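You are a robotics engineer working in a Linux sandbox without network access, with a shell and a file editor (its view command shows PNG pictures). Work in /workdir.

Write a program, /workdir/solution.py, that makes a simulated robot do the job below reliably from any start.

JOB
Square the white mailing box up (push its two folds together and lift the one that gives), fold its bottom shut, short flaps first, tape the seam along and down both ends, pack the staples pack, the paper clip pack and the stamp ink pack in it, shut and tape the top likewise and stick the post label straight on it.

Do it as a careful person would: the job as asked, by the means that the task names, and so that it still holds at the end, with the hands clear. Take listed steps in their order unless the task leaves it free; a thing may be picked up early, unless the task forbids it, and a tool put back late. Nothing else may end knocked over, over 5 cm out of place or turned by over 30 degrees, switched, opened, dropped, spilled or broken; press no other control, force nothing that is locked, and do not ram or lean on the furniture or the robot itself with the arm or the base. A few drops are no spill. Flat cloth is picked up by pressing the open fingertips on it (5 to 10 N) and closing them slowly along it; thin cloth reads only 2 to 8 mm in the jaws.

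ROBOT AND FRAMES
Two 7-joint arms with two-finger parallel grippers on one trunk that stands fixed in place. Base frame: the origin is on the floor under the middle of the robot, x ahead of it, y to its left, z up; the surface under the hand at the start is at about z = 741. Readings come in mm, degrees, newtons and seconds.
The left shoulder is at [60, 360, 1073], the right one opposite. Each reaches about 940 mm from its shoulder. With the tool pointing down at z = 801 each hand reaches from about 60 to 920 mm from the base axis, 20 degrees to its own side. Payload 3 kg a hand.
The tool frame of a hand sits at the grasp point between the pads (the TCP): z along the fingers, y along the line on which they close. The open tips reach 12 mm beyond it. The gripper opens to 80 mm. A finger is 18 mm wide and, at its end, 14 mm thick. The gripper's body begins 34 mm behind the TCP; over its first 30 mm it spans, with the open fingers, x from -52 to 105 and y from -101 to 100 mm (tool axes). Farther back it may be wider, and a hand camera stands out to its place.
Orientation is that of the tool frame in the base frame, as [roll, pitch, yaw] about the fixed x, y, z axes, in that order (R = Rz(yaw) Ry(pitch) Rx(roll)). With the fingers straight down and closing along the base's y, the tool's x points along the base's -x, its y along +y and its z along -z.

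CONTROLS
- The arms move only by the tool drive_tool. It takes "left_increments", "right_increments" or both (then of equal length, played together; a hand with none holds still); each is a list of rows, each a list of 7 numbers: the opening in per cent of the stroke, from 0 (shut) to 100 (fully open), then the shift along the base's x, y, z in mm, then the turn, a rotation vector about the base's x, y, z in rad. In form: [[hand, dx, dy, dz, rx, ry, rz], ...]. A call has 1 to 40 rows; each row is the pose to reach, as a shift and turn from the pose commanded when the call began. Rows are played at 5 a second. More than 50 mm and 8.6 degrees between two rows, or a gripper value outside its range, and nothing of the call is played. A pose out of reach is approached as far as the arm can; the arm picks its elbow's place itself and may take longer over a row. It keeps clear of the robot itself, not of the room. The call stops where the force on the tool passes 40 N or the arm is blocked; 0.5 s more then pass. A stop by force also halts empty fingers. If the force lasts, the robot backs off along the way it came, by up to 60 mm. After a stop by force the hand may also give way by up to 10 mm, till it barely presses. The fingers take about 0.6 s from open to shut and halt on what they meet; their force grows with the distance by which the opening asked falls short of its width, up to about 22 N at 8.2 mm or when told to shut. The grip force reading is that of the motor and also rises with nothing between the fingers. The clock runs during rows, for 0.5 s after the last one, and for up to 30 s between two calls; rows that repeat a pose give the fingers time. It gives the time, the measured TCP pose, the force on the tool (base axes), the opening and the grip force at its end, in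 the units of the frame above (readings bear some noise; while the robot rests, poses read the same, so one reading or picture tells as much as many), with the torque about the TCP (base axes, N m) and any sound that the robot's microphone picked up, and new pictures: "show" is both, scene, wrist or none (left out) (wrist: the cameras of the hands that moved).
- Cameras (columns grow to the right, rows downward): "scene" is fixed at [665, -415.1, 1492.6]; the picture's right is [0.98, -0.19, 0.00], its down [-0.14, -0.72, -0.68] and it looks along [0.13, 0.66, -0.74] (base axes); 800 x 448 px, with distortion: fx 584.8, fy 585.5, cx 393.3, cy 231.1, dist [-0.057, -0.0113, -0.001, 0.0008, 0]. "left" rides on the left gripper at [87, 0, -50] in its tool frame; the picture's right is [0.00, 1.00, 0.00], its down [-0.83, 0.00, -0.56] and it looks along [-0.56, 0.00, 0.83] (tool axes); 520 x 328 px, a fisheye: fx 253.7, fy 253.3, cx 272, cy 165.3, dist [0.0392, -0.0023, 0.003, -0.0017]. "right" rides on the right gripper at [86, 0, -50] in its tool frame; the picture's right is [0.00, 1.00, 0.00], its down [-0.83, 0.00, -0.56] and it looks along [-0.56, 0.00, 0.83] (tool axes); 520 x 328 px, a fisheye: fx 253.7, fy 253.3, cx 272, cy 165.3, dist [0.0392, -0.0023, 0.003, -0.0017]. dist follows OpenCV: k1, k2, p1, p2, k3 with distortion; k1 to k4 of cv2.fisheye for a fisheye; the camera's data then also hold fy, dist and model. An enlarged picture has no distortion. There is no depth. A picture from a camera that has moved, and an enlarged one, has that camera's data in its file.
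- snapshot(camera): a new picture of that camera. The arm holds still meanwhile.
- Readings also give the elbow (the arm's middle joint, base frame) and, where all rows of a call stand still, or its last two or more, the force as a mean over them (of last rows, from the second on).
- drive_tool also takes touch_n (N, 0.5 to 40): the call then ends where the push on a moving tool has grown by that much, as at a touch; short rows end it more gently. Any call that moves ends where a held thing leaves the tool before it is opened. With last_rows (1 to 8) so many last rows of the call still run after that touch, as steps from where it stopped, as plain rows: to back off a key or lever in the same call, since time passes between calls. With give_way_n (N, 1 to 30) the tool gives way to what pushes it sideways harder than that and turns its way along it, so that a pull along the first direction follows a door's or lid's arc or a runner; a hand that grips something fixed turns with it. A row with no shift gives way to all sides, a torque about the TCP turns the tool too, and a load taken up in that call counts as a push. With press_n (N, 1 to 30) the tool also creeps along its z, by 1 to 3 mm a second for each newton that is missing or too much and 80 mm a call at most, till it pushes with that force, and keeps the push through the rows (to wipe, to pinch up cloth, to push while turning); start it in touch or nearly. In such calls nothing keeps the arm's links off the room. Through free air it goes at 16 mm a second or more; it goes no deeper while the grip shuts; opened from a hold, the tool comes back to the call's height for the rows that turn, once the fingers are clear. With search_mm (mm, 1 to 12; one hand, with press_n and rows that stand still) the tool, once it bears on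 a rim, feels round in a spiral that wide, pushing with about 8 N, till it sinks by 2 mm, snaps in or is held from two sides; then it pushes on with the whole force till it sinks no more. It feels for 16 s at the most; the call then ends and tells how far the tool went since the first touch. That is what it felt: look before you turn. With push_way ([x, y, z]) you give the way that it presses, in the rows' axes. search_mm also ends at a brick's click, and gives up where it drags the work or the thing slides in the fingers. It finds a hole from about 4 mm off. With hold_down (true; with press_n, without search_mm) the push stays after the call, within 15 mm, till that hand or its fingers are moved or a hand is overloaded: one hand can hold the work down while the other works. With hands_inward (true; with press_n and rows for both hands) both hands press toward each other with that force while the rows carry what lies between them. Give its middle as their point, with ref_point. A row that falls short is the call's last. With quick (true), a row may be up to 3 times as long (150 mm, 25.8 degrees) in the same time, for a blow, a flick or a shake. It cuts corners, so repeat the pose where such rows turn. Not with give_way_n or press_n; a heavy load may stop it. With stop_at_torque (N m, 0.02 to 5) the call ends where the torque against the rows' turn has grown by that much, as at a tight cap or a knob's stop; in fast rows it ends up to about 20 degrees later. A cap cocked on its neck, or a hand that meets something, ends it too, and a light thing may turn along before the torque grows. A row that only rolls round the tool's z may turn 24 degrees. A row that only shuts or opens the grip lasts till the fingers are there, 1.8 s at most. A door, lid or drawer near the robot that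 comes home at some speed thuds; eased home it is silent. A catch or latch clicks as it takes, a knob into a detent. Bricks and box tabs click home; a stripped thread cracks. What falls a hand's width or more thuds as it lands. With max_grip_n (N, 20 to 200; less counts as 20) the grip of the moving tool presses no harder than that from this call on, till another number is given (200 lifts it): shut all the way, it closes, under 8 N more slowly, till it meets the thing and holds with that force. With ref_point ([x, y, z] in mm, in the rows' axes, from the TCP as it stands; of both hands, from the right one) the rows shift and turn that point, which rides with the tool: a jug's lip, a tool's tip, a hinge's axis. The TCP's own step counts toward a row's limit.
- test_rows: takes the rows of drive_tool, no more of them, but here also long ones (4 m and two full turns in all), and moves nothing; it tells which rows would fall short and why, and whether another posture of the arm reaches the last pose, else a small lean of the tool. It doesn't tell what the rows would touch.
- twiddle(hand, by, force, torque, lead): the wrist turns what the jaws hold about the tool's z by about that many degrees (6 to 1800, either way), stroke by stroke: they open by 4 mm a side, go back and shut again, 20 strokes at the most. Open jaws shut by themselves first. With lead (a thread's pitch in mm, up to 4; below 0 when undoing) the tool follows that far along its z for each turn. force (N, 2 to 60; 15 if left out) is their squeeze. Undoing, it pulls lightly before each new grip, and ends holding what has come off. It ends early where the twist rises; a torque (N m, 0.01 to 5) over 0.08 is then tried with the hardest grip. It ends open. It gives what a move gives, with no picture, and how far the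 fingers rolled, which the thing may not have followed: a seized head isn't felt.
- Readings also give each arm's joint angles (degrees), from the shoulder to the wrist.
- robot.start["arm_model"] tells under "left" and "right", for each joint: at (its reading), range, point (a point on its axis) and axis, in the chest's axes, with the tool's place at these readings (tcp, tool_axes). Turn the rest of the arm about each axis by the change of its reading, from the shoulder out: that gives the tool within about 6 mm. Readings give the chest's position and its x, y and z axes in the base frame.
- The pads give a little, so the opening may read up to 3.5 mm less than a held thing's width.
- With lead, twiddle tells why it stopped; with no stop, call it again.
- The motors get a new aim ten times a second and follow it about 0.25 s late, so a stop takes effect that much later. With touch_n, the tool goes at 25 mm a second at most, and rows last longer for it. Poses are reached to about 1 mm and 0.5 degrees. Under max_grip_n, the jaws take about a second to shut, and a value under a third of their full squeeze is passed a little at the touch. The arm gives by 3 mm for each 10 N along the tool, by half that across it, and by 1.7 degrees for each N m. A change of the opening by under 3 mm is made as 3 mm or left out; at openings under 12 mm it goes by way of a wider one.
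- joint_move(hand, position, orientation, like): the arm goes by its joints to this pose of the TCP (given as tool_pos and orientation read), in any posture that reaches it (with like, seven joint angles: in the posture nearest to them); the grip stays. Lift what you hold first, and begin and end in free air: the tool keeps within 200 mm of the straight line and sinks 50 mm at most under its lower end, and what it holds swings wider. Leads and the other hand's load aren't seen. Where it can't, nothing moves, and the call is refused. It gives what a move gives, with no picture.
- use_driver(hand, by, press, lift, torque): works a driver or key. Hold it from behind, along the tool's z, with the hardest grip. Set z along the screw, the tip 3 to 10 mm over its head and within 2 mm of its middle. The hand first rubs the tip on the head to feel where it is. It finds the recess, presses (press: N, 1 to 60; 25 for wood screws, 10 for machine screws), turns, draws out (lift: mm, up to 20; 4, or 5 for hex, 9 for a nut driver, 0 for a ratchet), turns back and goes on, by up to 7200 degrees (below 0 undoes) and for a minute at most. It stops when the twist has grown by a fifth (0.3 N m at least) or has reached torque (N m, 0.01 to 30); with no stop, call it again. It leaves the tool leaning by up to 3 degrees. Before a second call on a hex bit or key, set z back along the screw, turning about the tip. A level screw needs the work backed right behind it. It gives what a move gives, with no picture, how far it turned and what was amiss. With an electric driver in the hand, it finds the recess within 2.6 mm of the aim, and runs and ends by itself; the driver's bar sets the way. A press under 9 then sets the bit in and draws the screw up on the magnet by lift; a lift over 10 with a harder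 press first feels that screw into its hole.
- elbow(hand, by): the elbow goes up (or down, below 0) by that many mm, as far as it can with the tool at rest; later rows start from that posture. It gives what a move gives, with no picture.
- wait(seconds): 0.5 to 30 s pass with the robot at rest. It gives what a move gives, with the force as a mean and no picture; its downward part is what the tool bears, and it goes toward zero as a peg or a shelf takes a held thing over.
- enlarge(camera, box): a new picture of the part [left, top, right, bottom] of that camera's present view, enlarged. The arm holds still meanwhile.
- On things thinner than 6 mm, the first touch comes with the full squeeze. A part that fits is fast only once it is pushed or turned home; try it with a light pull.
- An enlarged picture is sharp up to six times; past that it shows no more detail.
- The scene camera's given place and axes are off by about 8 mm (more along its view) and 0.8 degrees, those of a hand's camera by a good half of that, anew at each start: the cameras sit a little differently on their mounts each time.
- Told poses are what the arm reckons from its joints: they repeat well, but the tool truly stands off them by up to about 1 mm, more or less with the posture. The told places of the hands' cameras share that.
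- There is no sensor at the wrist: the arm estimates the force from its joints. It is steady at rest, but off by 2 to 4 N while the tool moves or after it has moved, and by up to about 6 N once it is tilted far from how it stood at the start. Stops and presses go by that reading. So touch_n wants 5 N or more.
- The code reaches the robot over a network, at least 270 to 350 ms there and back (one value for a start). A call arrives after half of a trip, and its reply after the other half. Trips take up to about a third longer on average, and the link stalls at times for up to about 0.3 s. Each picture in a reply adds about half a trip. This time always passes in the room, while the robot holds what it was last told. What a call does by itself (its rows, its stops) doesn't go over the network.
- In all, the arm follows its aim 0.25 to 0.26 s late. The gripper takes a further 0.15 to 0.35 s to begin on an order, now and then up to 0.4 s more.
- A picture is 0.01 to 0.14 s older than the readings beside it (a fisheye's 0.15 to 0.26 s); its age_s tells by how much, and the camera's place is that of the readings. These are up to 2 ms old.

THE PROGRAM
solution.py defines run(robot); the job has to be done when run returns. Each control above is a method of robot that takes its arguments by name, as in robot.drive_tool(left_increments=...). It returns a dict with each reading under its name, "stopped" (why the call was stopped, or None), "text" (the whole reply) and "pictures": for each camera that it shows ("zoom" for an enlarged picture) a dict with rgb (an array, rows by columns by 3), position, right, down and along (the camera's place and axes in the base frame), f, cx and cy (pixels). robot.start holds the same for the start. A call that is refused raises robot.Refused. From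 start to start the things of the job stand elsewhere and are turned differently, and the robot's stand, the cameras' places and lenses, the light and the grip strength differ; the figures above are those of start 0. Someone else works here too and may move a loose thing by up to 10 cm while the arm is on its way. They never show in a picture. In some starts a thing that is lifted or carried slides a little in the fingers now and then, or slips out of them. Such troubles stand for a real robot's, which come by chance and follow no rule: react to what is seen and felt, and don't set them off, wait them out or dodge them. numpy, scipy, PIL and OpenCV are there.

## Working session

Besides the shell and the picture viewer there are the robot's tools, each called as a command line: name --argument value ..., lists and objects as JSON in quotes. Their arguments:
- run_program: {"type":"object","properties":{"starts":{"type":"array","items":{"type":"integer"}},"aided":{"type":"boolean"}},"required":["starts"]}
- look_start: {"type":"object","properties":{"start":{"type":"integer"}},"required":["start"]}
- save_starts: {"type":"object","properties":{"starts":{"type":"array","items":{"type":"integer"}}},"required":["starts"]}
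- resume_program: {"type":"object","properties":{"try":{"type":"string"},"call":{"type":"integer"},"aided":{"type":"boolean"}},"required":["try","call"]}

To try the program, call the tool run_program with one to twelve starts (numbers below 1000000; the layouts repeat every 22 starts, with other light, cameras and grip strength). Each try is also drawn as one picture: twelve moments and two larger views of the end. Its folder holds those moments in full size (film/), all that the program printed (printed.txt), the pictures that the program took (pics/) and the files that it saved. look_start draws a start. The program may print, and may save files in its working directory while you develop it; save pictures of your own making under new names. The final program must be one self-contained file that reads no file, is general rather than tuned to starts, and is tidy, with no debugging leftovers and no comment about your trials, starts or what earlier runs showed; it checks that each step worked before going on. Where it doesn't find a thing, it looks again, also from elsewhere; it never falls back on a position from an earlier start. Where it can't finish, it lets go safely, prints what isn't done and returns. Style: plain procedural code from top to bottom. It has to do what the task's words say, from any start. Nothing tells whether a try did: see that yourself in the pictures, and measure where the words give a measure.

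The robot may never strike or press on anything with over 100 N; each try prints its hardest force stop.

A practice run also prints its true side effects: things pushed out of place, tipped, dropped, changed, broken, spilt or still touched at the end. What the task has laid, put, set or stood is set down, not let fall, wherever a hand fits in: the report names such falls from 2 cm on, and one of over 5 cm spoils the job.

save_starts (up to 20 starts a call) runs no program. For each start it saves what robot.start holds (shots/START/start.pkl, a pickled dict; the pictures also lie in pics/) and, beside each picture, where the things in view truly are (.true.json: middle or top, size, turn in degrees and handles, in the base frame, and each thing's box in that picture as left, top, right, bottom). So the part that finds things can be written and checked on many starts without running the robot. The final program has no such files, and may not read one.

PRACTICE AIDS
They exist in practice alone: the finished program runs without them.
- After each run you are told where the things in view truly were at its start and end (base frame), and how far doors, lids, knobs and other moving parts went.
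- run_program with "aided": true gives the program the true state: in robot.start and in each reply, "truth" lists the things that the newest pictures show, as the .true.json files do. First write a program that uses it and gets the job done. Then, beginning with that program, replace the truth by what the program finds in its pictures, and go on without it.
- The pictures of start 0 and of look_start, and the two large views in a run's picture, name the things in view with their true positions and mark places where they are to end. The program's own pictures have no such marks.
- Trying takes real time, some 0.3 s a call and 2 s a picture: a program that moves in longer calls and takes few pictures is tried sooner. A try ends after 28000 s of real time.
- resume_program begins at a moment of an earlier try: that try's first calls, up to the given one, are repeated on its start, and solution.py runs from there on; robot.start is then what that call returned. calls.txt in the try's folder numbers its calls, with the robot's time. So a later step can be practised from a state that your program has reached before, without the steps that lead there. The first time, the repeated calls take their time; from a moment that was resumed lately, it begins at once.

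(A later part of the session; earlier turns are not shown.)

```bash
cd /workdir && cat p/3ways.py p/4shape.py
```

```text
def finger(hand, point, lean, spot, camera):
    """A hand that leans out to its own side, with a spot of its own at a point (ahead, outward, up)."""
    out = SIDE[hand] * Y
    T = tool(0 * Z, -out * sin(lean) - Z * cos(lean), camera[0] * X + camera[1] * (out * cos(lean) - Z * sin(lean)))
    return shifted(T, np.multiply(point, [1, SIDE[hand], 1]) - at(T, spot))


def sliding_ways(shift):
    """Both hands' fingertips drag the flat box; the origin lies under the wall that stays on the table."""
    stages = [(0, 80), (0, 25)] + [(t, 0) for t in np.linspace(0, 1, 6)] + [(1, 80)]
    return {hand: [between(np.eye(4), shift, t) @ finger(hand, (-70, out, up), 18, TIP, (0, -1)) for t, up in stages]
            for hand, out in zip(HANDS, (85, 140))}


def opening_ways():
    """Push the folds together and raise the right one."""
    def near(push, lean=0, up=1):
        return finger("left", (0, HALF_L - push + 18 * cos(lean), up), lean, TIP, (0, 1))

    def far(angle, push, up=0):
        return finger("right", (0, HALF_L + 150 * cos(angle) - push, up + max(1, 150 * sin(angle) - 4 - angle / 20)), 0, TIP, (0, -1))

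    stages = ((0, -10, 0), (0, 13, 0), (6, 13, 0), (12, 10, 0), (20, 7, 0), (30, 5, 0), (40, 4, 0), (50, 3, 6), (60, 2, 14),
              (72, 1, 24), (60, 1, 14), (50, 0, 6), (40, 0, 0), (30, -1, 0), (22, -4, 0), (20, -15, 0))
    return {"left": [near(-10, 0, 80)] + [near(push, lean) for angle, push, lean in stages] + [near(-15, 0, 120)],
            "right": [far(0, -10, 80)] + [far(angle, push) for angle, push, lean in stages] + [far(20, -25, 100)]}


def corner(angle, out, up, lean=20):
    """The right jaws, 40 mm open, astride the upper fold of the lying tube whose side wall stands at that angle."""
    point = (0, HALF_L + 150 * cos(angle) + out - 37.6, 150 * sin(angle) + 6 + up)
    return finger("right", point, lean, (0, 20, 12), (-1, 0))


def squaring_ways(start):
    """Raise the side wall from its angle to upright against the left hand, then lean it over to its stop."""
    def near(push, lean, up=1):
        return finger("left", (0, HALF_L - push + 18 * cos(lean), up), lean, TIP, (0, 1))

    stages = [(start, 15, -4, 0, -6), (start, 0, -3, 0, 1)] + [k for k in (
        (30, -3, 1, 0, 2), (40, -4, 2, 0, 2), (50, -4, 2, 6, 2), (60, -3, 1, 14, 2), (70, -2, -2, 22, 2), (78, -2, -7, 27, 2),
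        (84, -1, -9, 27, -6), (90, 0, -9, 27, -14)) if k[0] > start + 2]
    over = ((100, 1, -9, 18), (110, 2, -7, 10), (120, 3, -5, 3), (130, 3, -3, 0), (138, 3, -3, 0),
            (130, 3, -1, 0), (120, 3, 0, 0), (110, 3, 1, 0), (100, 3, 3, 0), (95, 3, 45, 0))
    return {"left": [near(-6, 0, 70)] + [near(k[4], k[3]) for k in stages] + [near(-50, 27, 50), near(-190, 15, 210)],
            "right": [corner(start, 15, 60)] + [corner(*k[:3]) for k in stages] + [corner(*k) for k in over]}


def rolling_ways(half, before, after, first, shift=np.eye(4)):
    """Clamp the box between both hands and tip it a quarter turn away; the clamp's height goes from before to after."""
    def clamp(hand, angle, out, up):
        T = turned(finger(hand, (0, half + out, 0), 75, TIP, (0, -1)), Y, first + angle, 0 * Z)
        return between(np.eye(4), shift, angle / 90) @ shifted(T, (before * cos(angle) + after * sin(angle) + up) * Z)

    stages = [(0, 50, 30), (0, 20, 0), (0, -5, 0)] + [(a, -5, 6) for a in range(0, 91, 6)] + [(90, -5, 0), (90, 20, 0), (90, 50, 40)]
    return {hand: [clamp(hand, *k) for k in stages] for hand in HANDS}


def short_flap_ways(rim, angle):
    """Each hand's inner finger folds a short flap in and on, down into the box, to that angle."""
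    points = ((-45, 100), (-25, 48), (0, 42), (15, 28), (24, 10), (26, -5), (26, -18), (20, -28), (35 * sin(angle), 35 * cos(angle)),
              (24, -24), (28, -5), (26, 20), (5, 90))
    return {hand: [finger(hand, (0, HALF_L + 1.5 - d, rim - 3.5 + h), 15, (0, -40 * SIDE[hand], 12), (-1, 0)) for d, h in points]
            for hand in HANDS}


def long_flap_ways(rim, start):
    """Push both long flaps from outside, from their angle down to shut, and let them rise again."""
    def push(hand, angle, r, off):
        point = (0, HALF_W + 1.5 - r * sin(angle) + off * cos(angle), rim + r * cos(angle) + off * sin(angle))
        return finger(hand, point, max(62, 12 - angle), (-9 if angle > -20 else 9, 0, 12), (0, -1))

    start = min(start, 20)
    stages = [(start, 50, 14)] + [(a, 50 - max(a, 0) / 9, 1.5 - max(a, 0) / 30) for a in range(-60, 91, 15) if a > start]
    stages += [(70, 42, 1.5), (50, 45, 1.5), (20, 50, 10), (20, 70, 50)]
    return {hand: [shifted(push(hand, *stages[0]), 50 * SIDE[hand] * Y)] + [push(hand, *k) for k in stages] for hand in HANDS}


def spreading_ways(rim, angle):
    """Pull both long flaps outward from inside, to that angle, and let them rise again."""
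    def pull(hand, a, r, off):
        return finger(hand, (0, HALF_W + 1.5 + r * sin(a) - off * cos(a), rim + r * cos(a) + off * sin(a)), 15, TIP, (0, 1))

    out = [(a, 48, 0) for a in np.linspace(15, angle, 7)]
    return {hand: [pull(hand, *k) for k in [(0, 105, 20), (0, 48, 20)] + out + out[-2:0:-1] + [(10, 105, 0)]] for hand in HANDS}


def flap_holds(rim, side, angle):
    """For both turns of the hand: the jaws come over the free edge of the flap on that side and bring it upright."""
    half, hinge = (HALF_L, rim - 3.5) if side % 2 else (HALF_W, rim)
    wall, slope = frame(R=rot(Z, 90 * side + 180)), 0.85 * angle
    return [[wall @ finger("left", (0, half + 1.5 - r * sin(a), hinge + r * cos(a)), -a, 0 * Z, (camera, 0))
             for a, r in ((slope, 110), (slope, 60), (slope * 2 / 3, 60), (slope / 3, 60), (0, 60))] for camera in (-1, 1)]


def holding_way(top):
    """The left hand on the shut flaps: first astride the seam, then at the left edge."""
    points = ((-50, 0, 85), (-50, 0, 50), (-50, 0, -14), (-50, 0, 30), (-75, 130, 45))
    astride = [tool(np.add(p, (top + 13.4) * Z), rot(Y, -10) @ -Z, -X) for p in points]
    return astride + [finger("left", (0, y, top + h), 25, TIP, (0, 1)) for y, h in ((150, 50), (72, 20), (72, -14))]


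def taping_way(top):
    """The gun's poses: up the far end and over the first part of the seam, then on and down the near end."""
    def gun(x, z, tilt):
        u = X * sin(tilt) - Z * cos(tilt)
        return frame((x, 0, top + z), np.column_stack([u, np.cross(-Y, u), -Y]))

    end = HALF_L + 3
    first = [(end + 20, 50, 5), (end + 28, 15, 0), (end + 28, -45, 0), (end + 7, -45, 0)]
    first += [(end + r * cos(a), r * sin(a), 0) for a, r in ((0, 7), (35, 9), (65, 11), (125, 13.5))]
    first += [(end - 20, 7, 0), (36, 7, 0)]
    second = [(-40, 7, 6), (10 - end, 7.5, 8)]
    second += [(-end - r * cos(a), r * sin(a), t) for a, r, t in ((90, 8, 12), (67, 9, 25), (45, 10, 40), (22, 10, 52), (0, 9, 58))]
    second += [(-end - 7, -8, 58), (-end - 6, -41, 58), (-end - 6, -41, 45)]
    cut = [(-end - 6, -41, t) for t in (39, 35, 31)]
    return [[gun(*k) for k in part] for part in (first, second, cut, [(-end - 45, -41, 40), (-end - 45, 40, 20)])]


def pack_hold(name, more=0):
    """The left hand on a pack, from the middle of its foot; it may lean more than it will in the box."""
    place, off, lean = STOWAGE[name]
    return tool((off, 0, PACKS[name][2] - 4), rot(Y, -lean - more) @ -Z, X)


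def stowing_way(name, more=0):
    """Down into the box with a pack, till its lowest edge stands."""
    (x, z), off, lean = STOWAGE[name]
    T = frame(R=rot(Y, more)) @ pack_hold(name, more)
    T = shifted(T, (x - PACKS[name][2] / 2 * sin(more), 0, z + PACKS[name][0] / 2 * sin(more)))
    return [shifted(T, up * Z) for up in (195 - z, 108 - z, 12, 0)]


def label_pinch(x, z, slope, ahead=0):
    """The right jaws, one above the other, pointing along x and down; the point lies so far ahead of their tips."""
    T = tool(0 * Z, rot(Y, slope) @ X, -Y)
    return shifted(T, (x, 0, z) - at(T, (0, 0, 12 + ahead)))


def peeling_way():
    """The lower finger goes under the label's free end and bends it up; the jaws shut in two stages."""
    pinch = label_pinch(33, 0, 55, 16.5)
    return [pinch @ frame((0, -up, deep)) for up, deep in ((20, -70), (4, -10), (4, 14), (20, 8), (20, 0), (0, 0))]


def labelling_ways(top):
    """The right hand lays the label from its far end back, the left one pins that end down."""
    spot = frame((0, LABEL_SIDE, top))
    lay = [spot @ label_pinch(49 - 66 * cos(a), 66 * sin(a), 50, 16.5) for a in range(60, -1, -10)]
    pin = spot @ frame((33, 18, 0), rot(Z, -20)) @ finger("left", (0, 0, 0), 35, (9, -32, 12), (0, 1))
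    return {"left": [shifted(pin, d) for d in ((0, 60, 45), 15 * Z, -7 * Z)], "right": [shifted(lay[0], 50 * Z)] + lay}


STANCES = {"lying": frame((0, 0, HALF_W + 3), np.column_stack([Y, Z, X])), "standing": frame((0, 0, STANDING - HALF_H)),
           "on end": frame((0, 0, HALF_L + 3), rot(Y, -90)), "upright": frame((0, 0, UPRIGHT - HALF_H))}
GUN_HOLD = tool((-182, 33, 0), -Z, -X)            # the gun's frame: at the roller, x from the handle, y toward the roll
GUN_BALLS = np.array([(0, 0, 0, 32), (-40, 15, 0, 38), (-106, 60, 0, 60), (-230, 33, 0, 20), (-280, 33, 0, 20)], float)


def box_blocks(stance, shear, upper, lower):
    """Walls and flaps; the flaps' angles, inward from open, go round the box from a long one on."""
    lean = 2 * HALF_W * np.array([-cos(shear), sin(shear), 0])
    A, B = np.array([(-HALF_L, -HALF_W, 0), (HALF_L, -HALF_W, 0)])
    corners, blocks = [A, B, B + lean, A + lean, A], []
    for i in range(4):
        wall = STANCES[stance] @ frame((corners[i] + corners[i + 1]) / 2, rot(Z, heading(corners[i + 1] - corners[i])))
        half, hinge = (HALF_W, HALF_H - 3.5) if i % 2 else (HALF_L, HALF_H)
        blocks.append(block(wall, (-half, -3, -hinge), (half, 0, hinge)))
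        for up, angle in ((1, -upper[i]), (-1, 180 + lower)):
            blocks.append(block(wall @ frame((0, -1.5, up * hinge), rot(X, angle)), (3 - half, -1.5, 0), (half - 3, 1.5, FLAP)))
    return blocks


def shape(name, form=None):
    """A thing's blocks in its own frame."""
    if name == "box":
        return box_blocks(**form or S["form"])
    if name in PACKS:
        return [block(np.eye(4), np.multiply(PACKS[name], (-.5, -.5, 0)), np.multiply(PACKS[name], (.5, .5, 1)))]
    corners = {"tape gun": [((-295, 22, -15), (-165, 44, 15)), ((-160, 6, -29), (-52, 114, 29)), ((-60, -12, -29), (12, 45, 29))],
               "label": [((33, -59, -75), (140, 59, -2.5)), ((0, -30, -0.2), (100, 30, 0.2))],
               "board": [((-85, -95, 0), (85, 95, 8))],
               "table": [((0, -1200, -40), (800, 0, 0))],
               "room": [((-1500, -15, -800), (900, 400, 1500)), ((425, -1200, 0), (800, 0, 60)), ((440, -770, 0), (800, -340, 260))]}
    return [block(np.eye(4), *c) for c in corners[name]]


def put(name, F):
    """Take note of where a thing is."""
    S["at"][name] = F
    blocks = S["solids"][name] = [(F @ T, half) for T, half in shape(name)]
    if name == "box":
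        S["solids"]["wings"] = [blocks.pop(3 * i + 1) for i in (2, 0) if S["form"]["upper"][i] < -30]


def reform(F=None, short=None, long=None, **form):
    """Take note of what has been done to the box."""
    S["form"].update(form)
    S["form"]["upper"] = [old if new is None else new for old, new in zip(S["form"]["upper"], (long, short) * 2)]
    put("box", S["at"]["box"] if F is None else F)
```

```bash
cd /workdir && cat p/5look.py p/6find.py
```

```text
def project(pic, P, mount=None):
    """Pixels of points in the base frame; the mount is the camera's shift (mm) and turn (degrees) from its told place."""
    mount = S["mount"][pic["name"]] if mount is None else mount
    q = at(inv(pic["told"] @ frame(mount[:3], Rotation.from_rotvec(mount[3:], degrees=True).as_matrix())), P)
    k = pic["dist"]
    if pic["model"] == "fisheye":
        r = np.sqrt(q[..., 0]**2 + q[..., 1]**2) + 1e-9
        t = np.arctan2(r, q[..., 2])
        s = np.where(t < 1.4, t * np.polyval([*k[::-1], 1], t * t), 9) / r
        u, v = q[..., 0] * s, q[..., 1] * s
    else:
        u, v = (q[..., i] / np.maximum(q[..., 2], 1) for i in (0, 1))
        r2 = np.minimum(u * u + v * v, 1.5)
        s = np.polyval([k[4], k[1], k[0], 1], r2)
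        u, v = u * s + 2 * k[2] * u * v + k[3] * (r2 + 2 * u * u), v * s + k[2] * (r2 + 2 * v * v) + 2 * k[3] * u * v
    return np.stack([pic["cx"] + pic["f"] * u, pic["cy"] + pic["fy"] * v], -1)


def develop(pic, camera):
    """Add to a picture what the search in it needs: its tones (brightness and two hues) and the arms that hide things."""
    r, g, b = cv2.split(np.log(cv2.GaussianBlur(np.asarray(pic["rgb"], np.float32), (0, 0), 0.7) + 12))
    tones = cv2.merge([(r + g + b) / 3, r - g, g - b])
    told = frame(pic["position"], np.column_stack([pic["right"], pic["down"], pic["along"]]))
    arms = np.vstack([np.c_[middles[0], radii + 3] for middles, radii in (balls(hand, joints(hand)) for hand in HANDS)])
    arms = arms[np.linalg.norm(arms[:, :3] - told[:3, 3], axis=1) > arms[:, 3] + 35]
    return dict(pic, name=camera, told=told, tones=tones, arms=arms, maps={})


def in_view(pic, P, blocks):
    """Which points the picture shows, unhidden by the blocks and the arms."""
    eye = pic["told"][:3, 3]
    uv, far = project(pic, P), np.linalg.norm(P - eye, axis=1)
    rays = (P - eye) / far[:, None]
    shown = np.all((uv > 4) & (uv < np.array(pic["tones"].shape[1::-1]) - 5), 1) & (rays @ pic["told"][:3, 2] > cos(58))
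    middles, radii = pic["arms"][:, :3] - eye, pic["arms"][:, 3]
    along = np.clip(rays @ middles.T, 0, far[:, None])
    shown &= np.all(np.sum(middles**2, 1) - 2 * along * (rays @ middles.T) + along**2 > radii**2, 1)
    for T, half in blocks:
        start, way = at(inv(T), eye), rays @ T[:3, :3] + 1e-12
        middle, reach = -start / way, np.abs(np.maximum(half - 0.15, 0) / way)
        shown &= (middle - reach).max(1).clip(0) > np.minimum((middle + reach).min(1), far)
    return shown


def sample(image, uv):
    uv = np.asarray(uv, np.float32)
    return cv2.remap(image, uv[..., 0], uv[..., 1], cv2.INTER_LINEAR, borderMode=cv2.BORDER_REPLICATE)


def outline(blocks, spacing):
    """Marks along the blocks' free edges: the block's number, then the point and the edge's direction in its frame."""
    marks = []
    for i, (T, half) in enumerate(blocks):
        for axis, count in enumerate((2 * half / spacing).astype(int)):
            marks += [(i, *np.roll(((2 * k + 1) / count - 1, a, b), axis) * half, *np.eye(3)[axis])
                      for a in (-1, 1) for b in (-1, 1) for k in range(count)]
    marks = np.array(marks)
    P = marked(marks, blocks)[0]
    return marks[np.sum([distance(P, [b]) < 0.6 for b in blocks], 0) == 1]


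def marked(marks, blocks):
    T = np.array([T for T, half in blocks])[marks[:, 0].astype(int)]
    return T[:, :3, 3] + np.einsum("nij,nj->ni", T[:, :3, :3], marks[:, 1:4]), np.einsum("nij,nj->ni", T[:, :3, :3], marks[:, 4:])


def edge_profiles(pic, P, directions, reach):
    """For points on edges: their pixels, the way across, and how sharply the picture changes at each half pixel that way."""
    uv = project(pic, P)
    along = project(pic, P + directions) - uv
    along /= np.linalg.norm(along, axis=1, keepdims=True) + 1e-9
    across, steps = along[:, ::-1] * (-1, 1), np.arange(-reach - 1.5, reach + 1.6, 0.5)
    strip = sum(sample(pic["tones"], (uv + k * along)[:, None] + steps[:, None] * across[:, None]) for k in (-1.5, 0, 1.5)) / 3
    return uv, across, np.linalg.norm(strip[:, 4:] - strip[:, :-4], axis=2)


def peaks(change):
    """The offsets of the edges in profiles, and how clear they are (0 to 1)."""
    before, peak, after = change[:, :-2], change[:, 1:-1], change[:, 2:]
    steps = np.arange(peak.shape[1]) - peak.shape[1] // 2
    offsets = steps / 2 + np.clip((after - before) / (2 * peak - before - after + 1e-9), -1, 1) / 4
    return offsets, (peak >= before) * (peak >= after) * peak**2 / (peak**2 + 0.08**2)


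def matches(marks, blocks, pics, others, slack=1.5):
    """For each mark in view, how well it lies on an edge."""
    P, directions = marked(marks, blocks)
    found = [[]]
    for pic in pics:
        shown = in_view(pic, P, blocks + others)
        if shown.any():
            offsets, clear = peaks(edge_profiles(pic, P[shown], directions[shown], 2 * slack)[2])
            found.append(np.max(clear * np.exp(-(offsets / slack)**2), 1))
    return np.concatenate(found)


def sweep(J, clear, spread):
    """The change of the first three numbers, and then of each other one, that brings most marks onto edges."""
    middle = clear.shape[1] // 2
    near = np.pad(cv2.blur(cv2.dilate(clear.astype(np.float32), np.ones((1, 7))), (5, 1)), ((0, 0), (1, 1)), constant_values=0.2)
    span = np.minimum(2.5 * spread, 0.3 * middle / (np.sqrt(np.sum(J**2, 0) / (1 + np.sum(J != 0, 0))) + 1e-9))
    line, step = np.linspace(-1, 1, 13), np.zeros(len(spread))
    cube = np.stack(np.meshgrid(line, line, line), -1).reshape(-1, 3) @ np.diag(span)[:3]
    for changes in (cube, *(line[:, None] * d for d in np.diag(span)[3:]), cube[::3] / 5):
        columns = np.rint(2 * (step + changes) @ J.T).astype(int).clip(-middle - 1, middle + 1) + middle + 1
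        worth = near[np.arange(len(J)), columns].sum(1) - 0.5 * np.sum(((step + changes) / spread)**2, 1)
        step = step + changes[np.argmax(worth)]
    return step


def fit(model, start, spread, pics, others, reaches=(24, 12, 4, 2.5, 2), spacing=6):
    """Adjust the numbers of a model, which gives blocks and the cameras' mounts, till its edges lie on those in the pictures."""
    x, spread = np.array(start, float), np.array(spread, float)
    marks = outline(model(x)[0], spacing)
    for reach in reaches:
        models = [model(x + d) for d in np.vstack([0 * x, np.eye(len(x)) * 0.05])]
        points = [marked(marks, blocks) for blocks, mounts in models]
        S["mount"] = models[0][1]
        J, change = [], []
        for pic in pics:
            shown = in_view(pic, points[0][0], models[0][0] + others)
            if shown.any():
                pixels = np.array([project(pic, P[shown], mounts[pic["name"]]) for (P, d), (b, mounts) in zip(points, models)])
                uv, across, profiles = edge_profiles(pic, points[0][0][shown], points[0][1][shown], reach)
                J.append(np.sum((pixels[1:] - uv) * across, 2).T / 0.05)
                change.append(profiles)
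        if not J:
            break
        J, (offsets, clear) = np.vstack(J), peaks(np.vstack(change))
        if reach > 10:
            x += sweep(J, clear, spread)
            continue
        best = np.arange(len(J)), np.argmax(clear * np.exp(-(offsets / reach)**2), 1)
        offsets, clear, step = offsets[best], clear[best], 0 * x
        for scale in (1, 0.6, 0.4, 0.4):
            weights = 0.3 * clear / (1 + ((offsets - J @ step) / (scale * reach))**2)**2
            step = np.linalg.solve(J.T * weights @ J + np.diag(spread**-2), J.T @ (weights * offsets) + (start - x) / spread**2)
        x += step
    blocks, S["mount"] = model(x)
    found = matches(marks, blocks, pics, others)
    return x, found.sum() / (len(found) + 8)


def colour_map(pic, colour):
    """For each pixel, how surely it is of that colour."""
    if colour not in pic["maps"]:
        low, high = np.array(COLOURS[colour], np.float32).T
        tones = pic["tones"] - np.float32(S["white"][pic["name"]])
        pic["maps"][colour] = np.clip(0.5 + (np.minimum(tones - low, high - tones) / np.float32((0.2, 0.05, 0.05))).min(2), 0, 1)
    return pic["maps"][colour]


def coloured(pics, P, colour, blocks):
    """The share of the points in view that have that colour; nan if too few are in view."""
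    seen = np.concatenate([sample(colour_map(pic, colour), project(pic, P)[None])[0][in_view(pic, P, blocks)] for pic in pics])
    return seen.mean() if len(seen) > len(P) / 4 else np.nan


def open_view(pic):
    """The pixels that are not taken up by the arms."""
    if "open" not in pic["maps"]:
        mask, eye = np.ones(pic["tones"].shape[:2], np.float32), pic["told"][:3, 3]
        for *middle, radius in pic["arms"]:
            if unit(middle - eye) @ pic["told"][:3, 2] > 0.5:
                rim = at(tool(middle, middle - eye, pic["told"][:3, 0]), [rot(Z, a) @ X * radius for a in range(0, 360, 30)])
                cv2.fillPoly(mask, [np.int32(project(pic, rim))], 0)
        pic["maps"]["open"] = np.pad(mask[1:-1, 1:-1], 1)
    return pic["maps"]["open"]


def likely_places(parts, places, pics, count):
    """Of many places, a few distinct ones where a thing's parts fall on their own colours in the pictures."""
    hits, seen = np.zeros((2, len(places)))
    rng = np.random.default_rng(0)
    for colour in sorted({colour for b, colour in parts}):
        P = np.vstack([at(T, rng.beta(0.6, 0.6, (40, 3)) * 1.9 * half - 0.95 * half) for (T, half), c in parts if c == colour])
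        P = at_each(places, rng.permutation(P)[:80])
        for pic in pics:
            both_maps = cv2.blur(cv2.merge([colour_map(pic, colour) * open_view(pic), open_view(pic)]), (5, 5))
            hit, shown = sample(both_maps, project(pic, P)).mean(1).T
            hits, seen = hits + hit, seen + shown
    worth, best = hits / (seen + 0.15 * seen.max() + 1e-9), []
    for i in range(count):
        best.append(places[np.argmax(worth)])
        alike = (np.linalg.norm(places[:, :3, 3] - best[-1][:3, 3], axis=1) < 30) & (places[:, :3, 0] @ best[-1][:3, 0] > cos(17))
        worth[alike] = -1
    return best


def drum(x, y, radius, low, high, colour, count=6):
    side = radius * np.tan(np.pi / 2 / count)
    return [(block(frame((x, y, 0), rot(Z, 180 * i / count)), (-radius, -side, low), (radius, side, high)), colour) for i in range(count)]


def looks(name):
    """A thing's parts and their colours, in its own frame."""
    if name == "tape gun":
        return ([(block(np.eye(4), (-291, 23, -13.5), (-163, 43, 13.5)), "red")] + drum(-103.6, 59.6, 53.2, -23, 23, "tape")
                + drum(-103.6, 59.6, 36.6, 23, 24, "red") + drum(0, 0, 12, -25, 25, "tape", 4))
    colours = {"box": ["card"] * 12, "label": ["dark", "paper"], "board": ["board"],
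               "staples pack": ["blue"], "paper clip pack": ["yellow"], "stamp ink pack": ["red"]}
    return list(zip(shape(name), colours[name]))


def moved(F, x):
    return F @ frame((x[0], x[1], 0), rot(Z, x[2]))


def around(F, xs, ys, turns):
    places = np.array([F @ frame(R=rot(Z, turn)) for turn in turns])[:, None].repeat(len(xs) * len(ys), 1)
    places[:, :, :3, 3] = at(F, [(x, y, 0) for x in xs for y in ys])
    return places.reshape(-1, 4, 4)


def settle(name, F, pics, form):
    """Fit a thing that stands about there; gives how well it fits, its place and the box's form."""
    others = solids("table", "room", "board", name, *["wings"] * (name == "box"))
    own = [b for b, colour in looks(name)]
    start, spread = [0, 0, 0], [12, 12, 6]
    if name == "box":
        start += [form["shear"]] + form["upper"]
        spread += [0.3 if form["shear"] < 5 else 3] + [8 if form["stance"] in ("standing", "upright") else 1] * 4

    def form_of(x):
        return dict(form, shear=x[3], upper=list(x[4:])) if name == "box" else form

    def model(x):
        return [(moved(F, x) @ T, half) for T, half in (shape(name, form_of(x)) if name == "box" else own)], S["mount"]

    x, match = fit(model, start, spread, pics, others, spacing=6 if name == "box" else 3.5)
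    return match, moved(F, x), form_of(x)


def flap_angles(F, form, pics):
    """Try each upper flap at all its angles and keep the one that the pictures show."""
    upper = list(form["upper"])
    for side in (0, 2, 1, 3):
        angles, worth = np.r_[upper[side], np.arange(-100, 111, 7)], []
        for angle in angles:
            blocks = [(F @ T, half) for T, half in shape("box", dict(form, upper=upper[:side] + [angle] + upper[side + 1:]))]
            flap = [blocks.pop(3 * side + 1)]
            worth.append(np.sum(matches(outline(flap, 8), flap, pics, blocks, 2.5) - 0.45) + 5 * (not worth))
        upper[side] = angles[np.argmax(worth)]
    return upper


def search(name, pics, places=None, count=3):
    """The best fit of a thing in the pictures, near its last place or at one of the places given."""
    starts = []
    if places is None:
        steps = np.arange(-120, 121, 15)
        starts, places = [S["at"][name]], around(S["at"][name], steps, steps, range(-40, 41, 8))
    starts += likely_places(looks(name), places, pics, count)
    match, F, form = max((settle(name, F, pics, S["form"]) for F in starts), key=lambda fitted: fitted[0])
    if name == "box" and form["stance"] in ("standing", "upright"):
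        upper = flap_angles(F, form, pics)
        if upper != form["upper"]:
            return settle(name, F, pics, dict(form, upper=upper))
    return match, F, form


def guess_white(pic):
    """The tones of white card in a camera, judged from the table's wood."""
    tones = pic["tones"][::2, ::2].reshape(-1, 3)
    tones = tones[tones[:, 0] > np.percentile(tones[:, 0], 98) - 0.7]
    wood = tones[tones[:, 2] > np.percentile(tones[:, 2], 85)]
    return np.median(wood, 0) - (-0.3, 0.055, 0.185)


def find_table(pics, height):
    """The table's front left corner, where the wood ends at the floor and at the wall."""
    def rim(off, z):
        return [(off, y, z) for y in range(-1160, -20, 60)] + [(x, y, 0) for x in range(20, 380, 45) for y in (-off, off - 1200)]

    F = frame((525, 570, height))
    for xs, ys, turns, off in ((np.arange(-250, 251, 20),) * 2 + (np.arange(-27, 28, 2), 25), (np.arange(-32, 33, 4),) * 2 + (np.arange(-3, 3.1, 0.3), 6)):
        places = around(F, xs, ys, turns)
        worth = np.zeros(len(places))
        for pic in pics:
            maps = cv2.blur(cv2.merge([colour_map(pic, "wood"), open_view(pic)]), (7, 7))
            on, beside = (sample(maps, project(pic, at_each(places, P))) for P in (rim(off, 0), rim(-off, -27)))
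            worth += np.sum((on - beside)[..., 0] * (on * beside)[..., 1], 1)
        F = places[np.argmax(worth)]
    return F, worth.max()
```

```bash
cd /workdir && cat p/7job.py
```

```text
def view(hand, point, azimuth, far, slope, other_idle=True):
    """Bring a hand's camera to look at a point from that far and that steeply, or less steeply if the arm wants it."""
    for down in range(slope, 25, -6):
        R = rot(Z, azimuth) @ rot(Y, down - 56) @ tool(0 * Z, -Z, -X)[:3, :3]
        pose = frame(point - R @ (far * unit((-.56, 0, .83)) + (87, 0, -50)), R)
        if postures(hand, [pose], [np.eye(4)], solids(), 20)[1].max() > 8:
            break
    grip(hand, 80)
    travel(hand, [pose], other_idle)


def nearest_first(hands, point):
    return sorted(hands, key=lambda hand: np.linalg.norm(S["aim"][hand][:2, 3] - point[:2]))


def look_at_box():
    """Find the box and its flaps with both hands' cameras."""
    middle = at(S["at"]["box"], np.mean([T[:3, 3] for T, half in shape("box")], 0))
    for i, hand in enumerate(nearest_first(HANDS, middle)):
        view(hand, middle, heading(middle) - 62 * SIDE[hand], 400, 52, i == 0)
    if not locate("box", HANDS):
        raise Trouble("the box is not as it should be")


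def look_at(name, hand):
    middle = np.mean([T[:3, 3] for T, half in S["solids"][name]], 0)
    view(hand, middle, heading(middle - 360 * SIDE[hand] * Y), 300, 56)
    if not locate(name, [hand]):
        raise Trouble("the %s was not found" % name)


def approach(name, ways, openings, base=lambda F: F):
    """Bring the hands to the beginning of their ways at a thing, and see that it is still there; gives the ways."""
    for attempt in range(3):
        before = base(S["at"][name])
        for i, hand in enumerate(nearest_first(ways, before[:3, 3])):
            grip(hand, openings[hand] if isinstance(openings, dict) else openings)
            travel(hand, placed(before, ways)[hand], i == 0)
        if still_there(name, list(ways)):
            return placed(base(S["at"][name]), ways)
        look_at_box() if name == "box" else look_at(name, hand)
    raise Trouble("the %s does not stay in its place" % name)


def best_place(ways, turns, radius, near, depths=(80, 100, 120, 140), more=(), free=None, local=()):
    """The place on the table, facing away from the robot by one of the turns, where the hands best do these ways."""
    table = S["at"]["table"]
    ahead = at(inv(table), (640, 0, 0))[1]
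    spots = [at(table, (x, ahead + y, 0)) for x in depths for y in range(-150, 301, 30)]
    places = np.array([frame(p, rot(Z, heading(p) + turn)) for p in spots for turn in turns] + list(more))
    things = solids("box", "wings", "table")
    clear = np.min([hand_clearance(way, opening, places, things) for hand, way, opening in ways], 0)
    clear = np.minimum(clear, [free(F) for F in places] if free else distance(places[:, :3, 3], things) - radius)
    depth = at(inv(table), places[:, :3, 3])[:, 0]
    worth = 2 * np.minimum(clear, 8) + 0.3 * np.minimum(clear, 25) + 0.1 * np.minimum(depth, 115)
    worth += [4 * (max(gap(F, near)) < 1) - gap(F, near)[0] / 100 for F in places]
    room = np.full(len(places), 25.0)
    likely = np.argsort(np.abs(places[:, 1, 3]) / 20 + places[:, 0, 3] / 20 - worth)[:90]
    for hand, way, opening in ways:
        room[likely] = np.minimum(room[likely], postures(hand, way[::2] + way[-1:], places[likely], solids("box", "wings"), 14, local)[1].max(1))
        likely = likely[np.argsort(-(worth + room)[likely], kind="stable")[:max(25, len(likely) * 3 // 4)]]
    print("place", at(inv(table), places[likely[0]][:3, 3]), heading(places[likely[0]][:3, 0]).round(), "room %.0f clear %.0f" % (room[likely[0]], clear[likely[0]]))  # DEV
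    return places[likely[0]]


def both(ways, opening, F=np.eye(4)):
    return [(hand, way, opening) for hand, way in placed(F, ways).items()]


def slide_flat_box():
    """Slide the flat box to where both hands have room at its folds."""
    start, things = S["at"]["box"], solids("box", "wings", "table")
    rim = [(x, y, 10) for x in np.linspace(-126, 126, 9) for y in np.linspace(-261, 110, 13) if abs(x) > 125 or abs(y + 75) > 180]
    was = distance(at(start, rim), things).min()

    def free(F):
        on_way = distance([at(between(start, F, t), rim) for t in np.linspace(0.2, 1, 5)], things).min(1)
        return on_way[-1] + 3 * min(0, on_way.min() - min(was - 1, 5))

    work = both(squaring_ways(27), 40) + both(opening_ways(), 50)
    work += both(rolling_ways(113, 95, 125.5, -45), 60)
    goal = best_place(work, (-20, -10, 0, 10), 0, start, (85, 105, 125, 150), [start], free)
    if max(gap(start, goal)) > 1:
        approach("box", sliding_ways(inv(start) @ goal), 60)
        ways = placed(S["at"]["box"], sliding_ways(inv(S["at"]["box"]) @ goal))
        move(part(ways, 1, 2))
        for hand, way in ways.items():
            up = touch_down(hand, 30)[2, 3] - way[2][2, 3] - 3
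            ways[hand] = [shifted(T, up * Z) for T in way]
        move(part(ways, 2, -1), step=12, turn=3)
        move(part(ways, -1), step=15)
        put("box", goal)
        look_at_box()


def square_box():
    if S["form"]["shear"] < 15:
        slide_flat_box()
        ways = approach("box", opening_ways(), 50)
        move({hand: [shifted(ways[hand][1], 18 * Z)] for hand in HANDS})
        felt = [touch_down(hand, 30)[2, 3] - 12 - S["at"]["table"][2, 3] for hand in HANDS]
        print("felt", felt)  # DEV
        ways = {hand: [shifted(T, up * Z) for T in ways[hand]] for hand, up in zip(HANDS, felt)}
        move(part(ways, 1, 11), step=5)
        move(part(ways, 11), step=12)
        reform(shear=27)
        look_at_box()
    ways = approach("box", squaring_ways(S["form"]["shear"]), {"left": 50, "right": 40})
    move(part(ways, 1, 2), step=20)
    move({"left": ways["left"][2:-2], "right": ways["right"][2:-10]}, step=6)
    go("left", *ways["left"][-2:])
    go("right", *ways["right"][-10:-5], step=6)
    wait(3)
    go("right", *ways["right"][-5:], step=6)
    reform(shear=90)
    look_at_box()


def roll(half, before, after, first, base, goal):
    """Tip the box a quarter turn away from the robot between both hands, carrying the clamp's foot to the goal."""
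    approach("box", rolling_ways(half, before, after, first, inv(base(S["at"]["box"])) @ goal), 60, base)
    F = base(S["at"]["box"])
    ways = placed(F, rolling_ways(half, before, after, first, inv(F) @ goal))
    move(part(ways, 1, 2), step=20)
    move(part(ways, 2, 3), step=5)
    move(part(ways, 3, -2), step=15)
    move(part(ways, -2, -1), step=5)
    move(part(ways, -1))


def turn_box(goal, rim, sides):
    """Pinch the flap of one of those sides and drag the box round to the goal, which may be met either way round."""
    def way(start, hold, end):
        drag = [between(start, end, t) @ hold[-1] for t in np.linspace(0.1, 1, 10)]
        return [start @ T for T in hold] + drag + [shifted(drag[-1], 55 * Z)]

    start = S["at"]["box"]
    holds = [hold for side in sides for hold in flap_holds(rim, side, S["form"]["upper"][side])]
    ends = [end for end in (goal, goal @ frame(R=rot(Z, 180))) if gap(start, end)[1] < 135]
    choices = [(hand, hold, end) for hand in HANDS for hold in holds for end in ends]
    rooms = []
    for hand, hold, end in choices:
        parked = block(frame(R=rot(Z, heading(start[:3, 3]))) @ frame((0, -SIDE[hand] * 400, start[2, 3])), (0, -170, 250), (500, 170, 900))
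        room = postures(hand, way(start, hold, end), [np.eye(4)], solids("box", "wings") + [parked], 20)[1].max()
        rooms.append(min(room, 30) - gap(start, end)[1] / 10)
    hand, hold, end = choices[np.argmax(rooms)]
    print("turn", hand, np.array(rooms))  # DEV
    park(HANDS[hand == "left"])
    approach("box", {hand: [inv(start) @ T for T in way(start, hold, end)]}, 50)
    poses = way(S["at"]["box"], hold, end)
    go(hand, *poses[:2], step=15)
    if grip(hand, 0) < 0.8:
        raise Trouble("the jaws missed the flap")
    go(hand, *poses[2:-1], step=15, turn=5)
    grip(hand, 40)
    go(hand, poses[-1])
    reform(end, long=0.75 * np.mean(S["form"]["upper"][::2]))
    look_at_box()


def taping_place(top):
    first, second, cut, away = taping_way(top)
    work = [("right", [T @ GUN_HOLD for T in first + second + cut], 22), ("left", holding_way(top), 60)]
    if top > STANDING:
        work += both(long_flap_ways(STANDING, 0), 70) + both(rolling_ways(78.5, 126, 114, -45), 60)
        work += both(rolling_ways(78.5, 114, 75, -60), 60)
    else:
        work += both(long_flap_ways(UPRIGHT, -65), 70) + both(labelling_ways(top), 50)
    return best_place(work, (-20, -10, 0, 10), 135, S["at"]["box"])


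def stand_box_up():
    work = both(short_flap_ways(STANDING, 155), 80) + both(rolling_ways(113, 95, 125.5, -45), 60, frame(18 * X))
    goal = best_place(work, (-20, -10, 0, 10), 135, S["at"]["box"])
    middle = frame(-HALF_W * cos(S["form"]["shear"]) * Y)
    roll(113, 95, 125.5, -45, lambda F: F @ middle, goal @ frame(18 * X))
    reform(goal @ frame(R=rot(Z, 90)), stance="standing", shear=90)
    look_at_box()


def fold_short_flaps(rim):
    ways = approach("box", short_flap_ways(rim, 155), 80, lambda F: facing(F, 90))
    move(part(ways, 1, 2), step=15)
    move(part(ways, 2, -4), step=6)
    wait(12)
    move(part(ways, -4, -1), step=8)
    move(part(ways, -1))
    reform(short=92)
    look_at_box()


def fold_long_flaps(rim):
    ways = approach("box", long_flap_ways(rim, min(S["form"]["upper"][::2])), 70, facing)
    move(part(ways, 1, 2), step=15)
    move(part(ways, 2, -4), step=6)
    wait(30)
    move(part(ways, -4), step=10)
    reform(long=50)
    look_at_box()


def tape_seam(top):
    """Fetch the gun, tape the seam while the left hand holds the flaps down, and put the gun back."""
    look_at("tape gun", "right")
    above, on = approach("tape gun", {"right": [shifted(GUN_HOLD, 100 * Z), GUN_HOLD]}, 60)["right"]
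    go("right", above, on, step=20)
    if abs(grip("right", 0) - 22) > 3:
        raise Trouble("the jaws missed the gun's handle")
    del S["solids"]["tape gun"]
    S["load"]["right"] = np.c_[at(inv(GUN_HOLD), GUN_BALLS[:, :3]), GUN_BALLS[:, 3]]
    go("right", shifted(on, 150 * Z), step=20)

    holds = approach("box", {"left": holding_way(top)}, 60, facing)["left"]
    go("left", *holds[:2], step=15)
    go("left", holds[2], step=6)
    reform(long=90)
    F = facing(S["at"]["box"])
    first, second, cut, away = ([F @ T @ GUN_HOLD for T in way] for way in taping_way(top))
    travel("right", first + second + cut)
    pictures(["right", "left", "scene"])  # DEV
    go("right", *first[1:3], step=15)
    go("right", first[3], step=3)
    gs(F)  # DEV
    F = F @ frame(np.clip((inv(F) @ measured("right") @ inv(GUN_HOLD))[0, 3] - HALF_L - 15, -4, 4) * X)
    first, second, cut, away = ([F @ T @ GUN_HOLD for T in way] for way in taping_way(top))
    heard = ""
    for T in first[4:]:
        heard += go("right", T, step=6)
        gs(F)  # DEV
        if width("right") > 24:
            raise Trouble("the gun's roller is caught")
    go("left", holds[3], step=8)
    grip("left", 80)
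    go("left", *holds[4:7])
    go("left", holds[7], step=5)
    for T in second:
        heard += go("right", T, step=6, turn=3)
        gs(F)  # DEV
    for T in cut:
        told = go("right", T, turn=2)
        gs(F)  # DEV
        if "snap" in told:
            break
    go("right", *away, step=10)
    go("left", holds[6], holds[5], step=10)

    travel("right", [above, on])
    go("right", shifted(on, 20 * Z), step=20)
    go("right", on, step=5)
    grip("right", 60)
    del S["load"]["right"]
    go("right", above)
    put("tape gun", S["at"]["tape gun"])
    look_at_box()


def turn_box_over():
    goal = facing(S["at"]["box"])
    roll(78.5, 126, 114, -45, facing, goal @ frame(23 * X))
    reform(goal @ frame(23 * X), 0, 0, stance="on end", lower=90)
    look_at_box()
    roll(78.5, 114, 75, -60, lambda F: F @ frame(-23 * X), goal)
    reform(goal, stance="upright")
    look_at_box()


def spread_long_flaps():
    ways = approach("box", spreading_ways(UPRIGHT, 108), 70, facing)
    move(part(ways, 1, 2), step=15)
    move(part(ways, 2, 9), step=8)
    wait(7)
    move(part(ways, 9), step=10)
    reform(long=-65)
    look_at_box()


def stow(name):
    look_at(name, "left")
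    F = S["at"][name]
    holds = [(frame(R=rot(Z, turn)) @ pack_hold(name, more), more) for more in (0, 5, 10, 15) for turn in (0, 180)]
    rooms = [min(10, posture("left", [shifted(F @ hold, 50 * Z), F @ hold])[1]) - more / 2 for hold, more in holds]
    hold, more = holds[np.argmax(rooms)]
    print("hold", np.array(rooms))  # DEV
    size = PACKS[name][1]
    above, on = approach(name, {"left": [hold @ frame(-70 * Z), hold]}, min(80, size + 24))["left"]
    go("left", above, on, step=15)
    if abs(grip("left", size - 5) - size + 1) > 3:
        raise Trouble("the jaws missed the " + name)
    st(name, ["left"])  # DEV
    del S["solids"][name]
    S["load"]["left"] = [(*at(inv(hold), 17 * Z), 42)]
    go("left", shifted(on, 15 * Z), shifted(above, 20 * Z), step=15)
    way = approach("box", {"left": stowing_way(name, more)}, size - 5, lambda F: facing(F, 90))["left"]
    go("left", way[1], step=20)
    pictures(["left"])  # DEV
    go("left", way[2], step=12)
    go("left", way[3], step=4)
    st("down", ["left"])  # DEV
    grip("left", min(80, size + 14))
    del S["load"]["left"]
    go("left", shifted(way[3], 30 * Z), step=8)
    go("left", way[0])
    pictures(["left"])  # DEV
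    print(name, at(inv(facing(S["at"]["box"], 90)), truth()[name]["centre"]), truth()[name]["tilt"])  # DEV


def stick_label(top):
    park("left")
    look_at("label", "right")
    way = approach("label", {"right": peeling_way()}, 80)["right"]
    go("right", *way[:2], step=15)
    go("right", *way[2:5], step=5)
    grip("right", 40)
    go("right", way[5], step=5)
    pictures(["right"])  # DEV
    grip("right", 0)
    go("right", *[S["at"]["label"] @ frame(d) @ peeling_way()[-1] for d in ((-6, 0, 18), (-16, 0, 48), (-36, 0, 108))], step=8)
    pictures(["right"])  # DEV
    S["load"]["right"] = [(0, 0, 55, 45)]
    ways = approach("box", {"right": labelling_ways(top)["right"]}, 0, facing)
    go("right", *ways["right"], step=5)
    del S["load"]["right"]
    pin = placed(facing(S["at"]["box"]), labelling_ways(top))["left"]
    grip("left", 50)
    travel("left", pin)
    go("left", *pin[1:], step=6)
    grip("right", 10)
    go("right", S["aim"]["right"] @ frame(-35 * Z), step=2)
    go("right", shifted(S["aim"]["right"], 60 * Z))
    go("left", pin[1], pin[0], step=10)
    look_at_box()


def turn_for_taping(rim):
    turn_box(taping_place(rim + 1.5), rim, (0, 2))


def turn_for_packing():
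    work = [("left", stowing_way(name), 70) for name in PACKS] + both(short_flap_ways(UPRIGHT, 155), 80)
    ends = [block(frame(side * HALF_L * Y), (-HALF_W, -2, 0), (HALF_W, 2, UPRIGHT + FLAP - 4)) for side in (-1, 1)]
    place = best_place(work, (-45, -35, -25, -15), 135, S["at"]["box"], local=ends)
    turn_box(place @ frame(R=rot(Z, 90)), UPRIGHT, (1, 3))
    park("right")


STEPS = [("look round", survey), ("square the box", square_box), ("stand it bottom up", stand_box_up),
         ("fold the bottom's short flaps", fold_short_flaps, STANDING), ("turn it for taping", turn_for_taping, STANDING),
         ("fold the bottom's long flaps", fold_long_flaps, STANDING), ("tape the bottom", tape_seam, STANDING + 1.5),
         ("turn it over", turn_box_over), ("spread the top's long flaps", spread_long_flaps),
         ("turn it for packing", turn_for_packing), *[("pack the " + name, stow, name) for name in PACKS],
         ("fold the top's short flaps", fold_short_flaps, UPRIGHT), ("turn it back for taping", turn_for_taping, UPRIGHT),
         ("fold the top's long flaps", fold_long_flaps, UPRIGHT), ("tape the top", tape_seam, UPRIGHT + 1.5),
         ("stick the label on", stick_label, UPRIGHT + 1.5)]


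def run(robot):
    begin(robot)
    for i, (words, step, *arguments) in enumerate(STEPS):
        if dev_skip(i, words):  # DEV
            continue  # DEV
        try:
            step(*arguments)
        except Trouble as trouble:
            print("Stopped:", trouble)
            print("Not done:", "; ".join(step[0] for step in STEPS[i:]))
            dev_fail()  # DEV
            return
```

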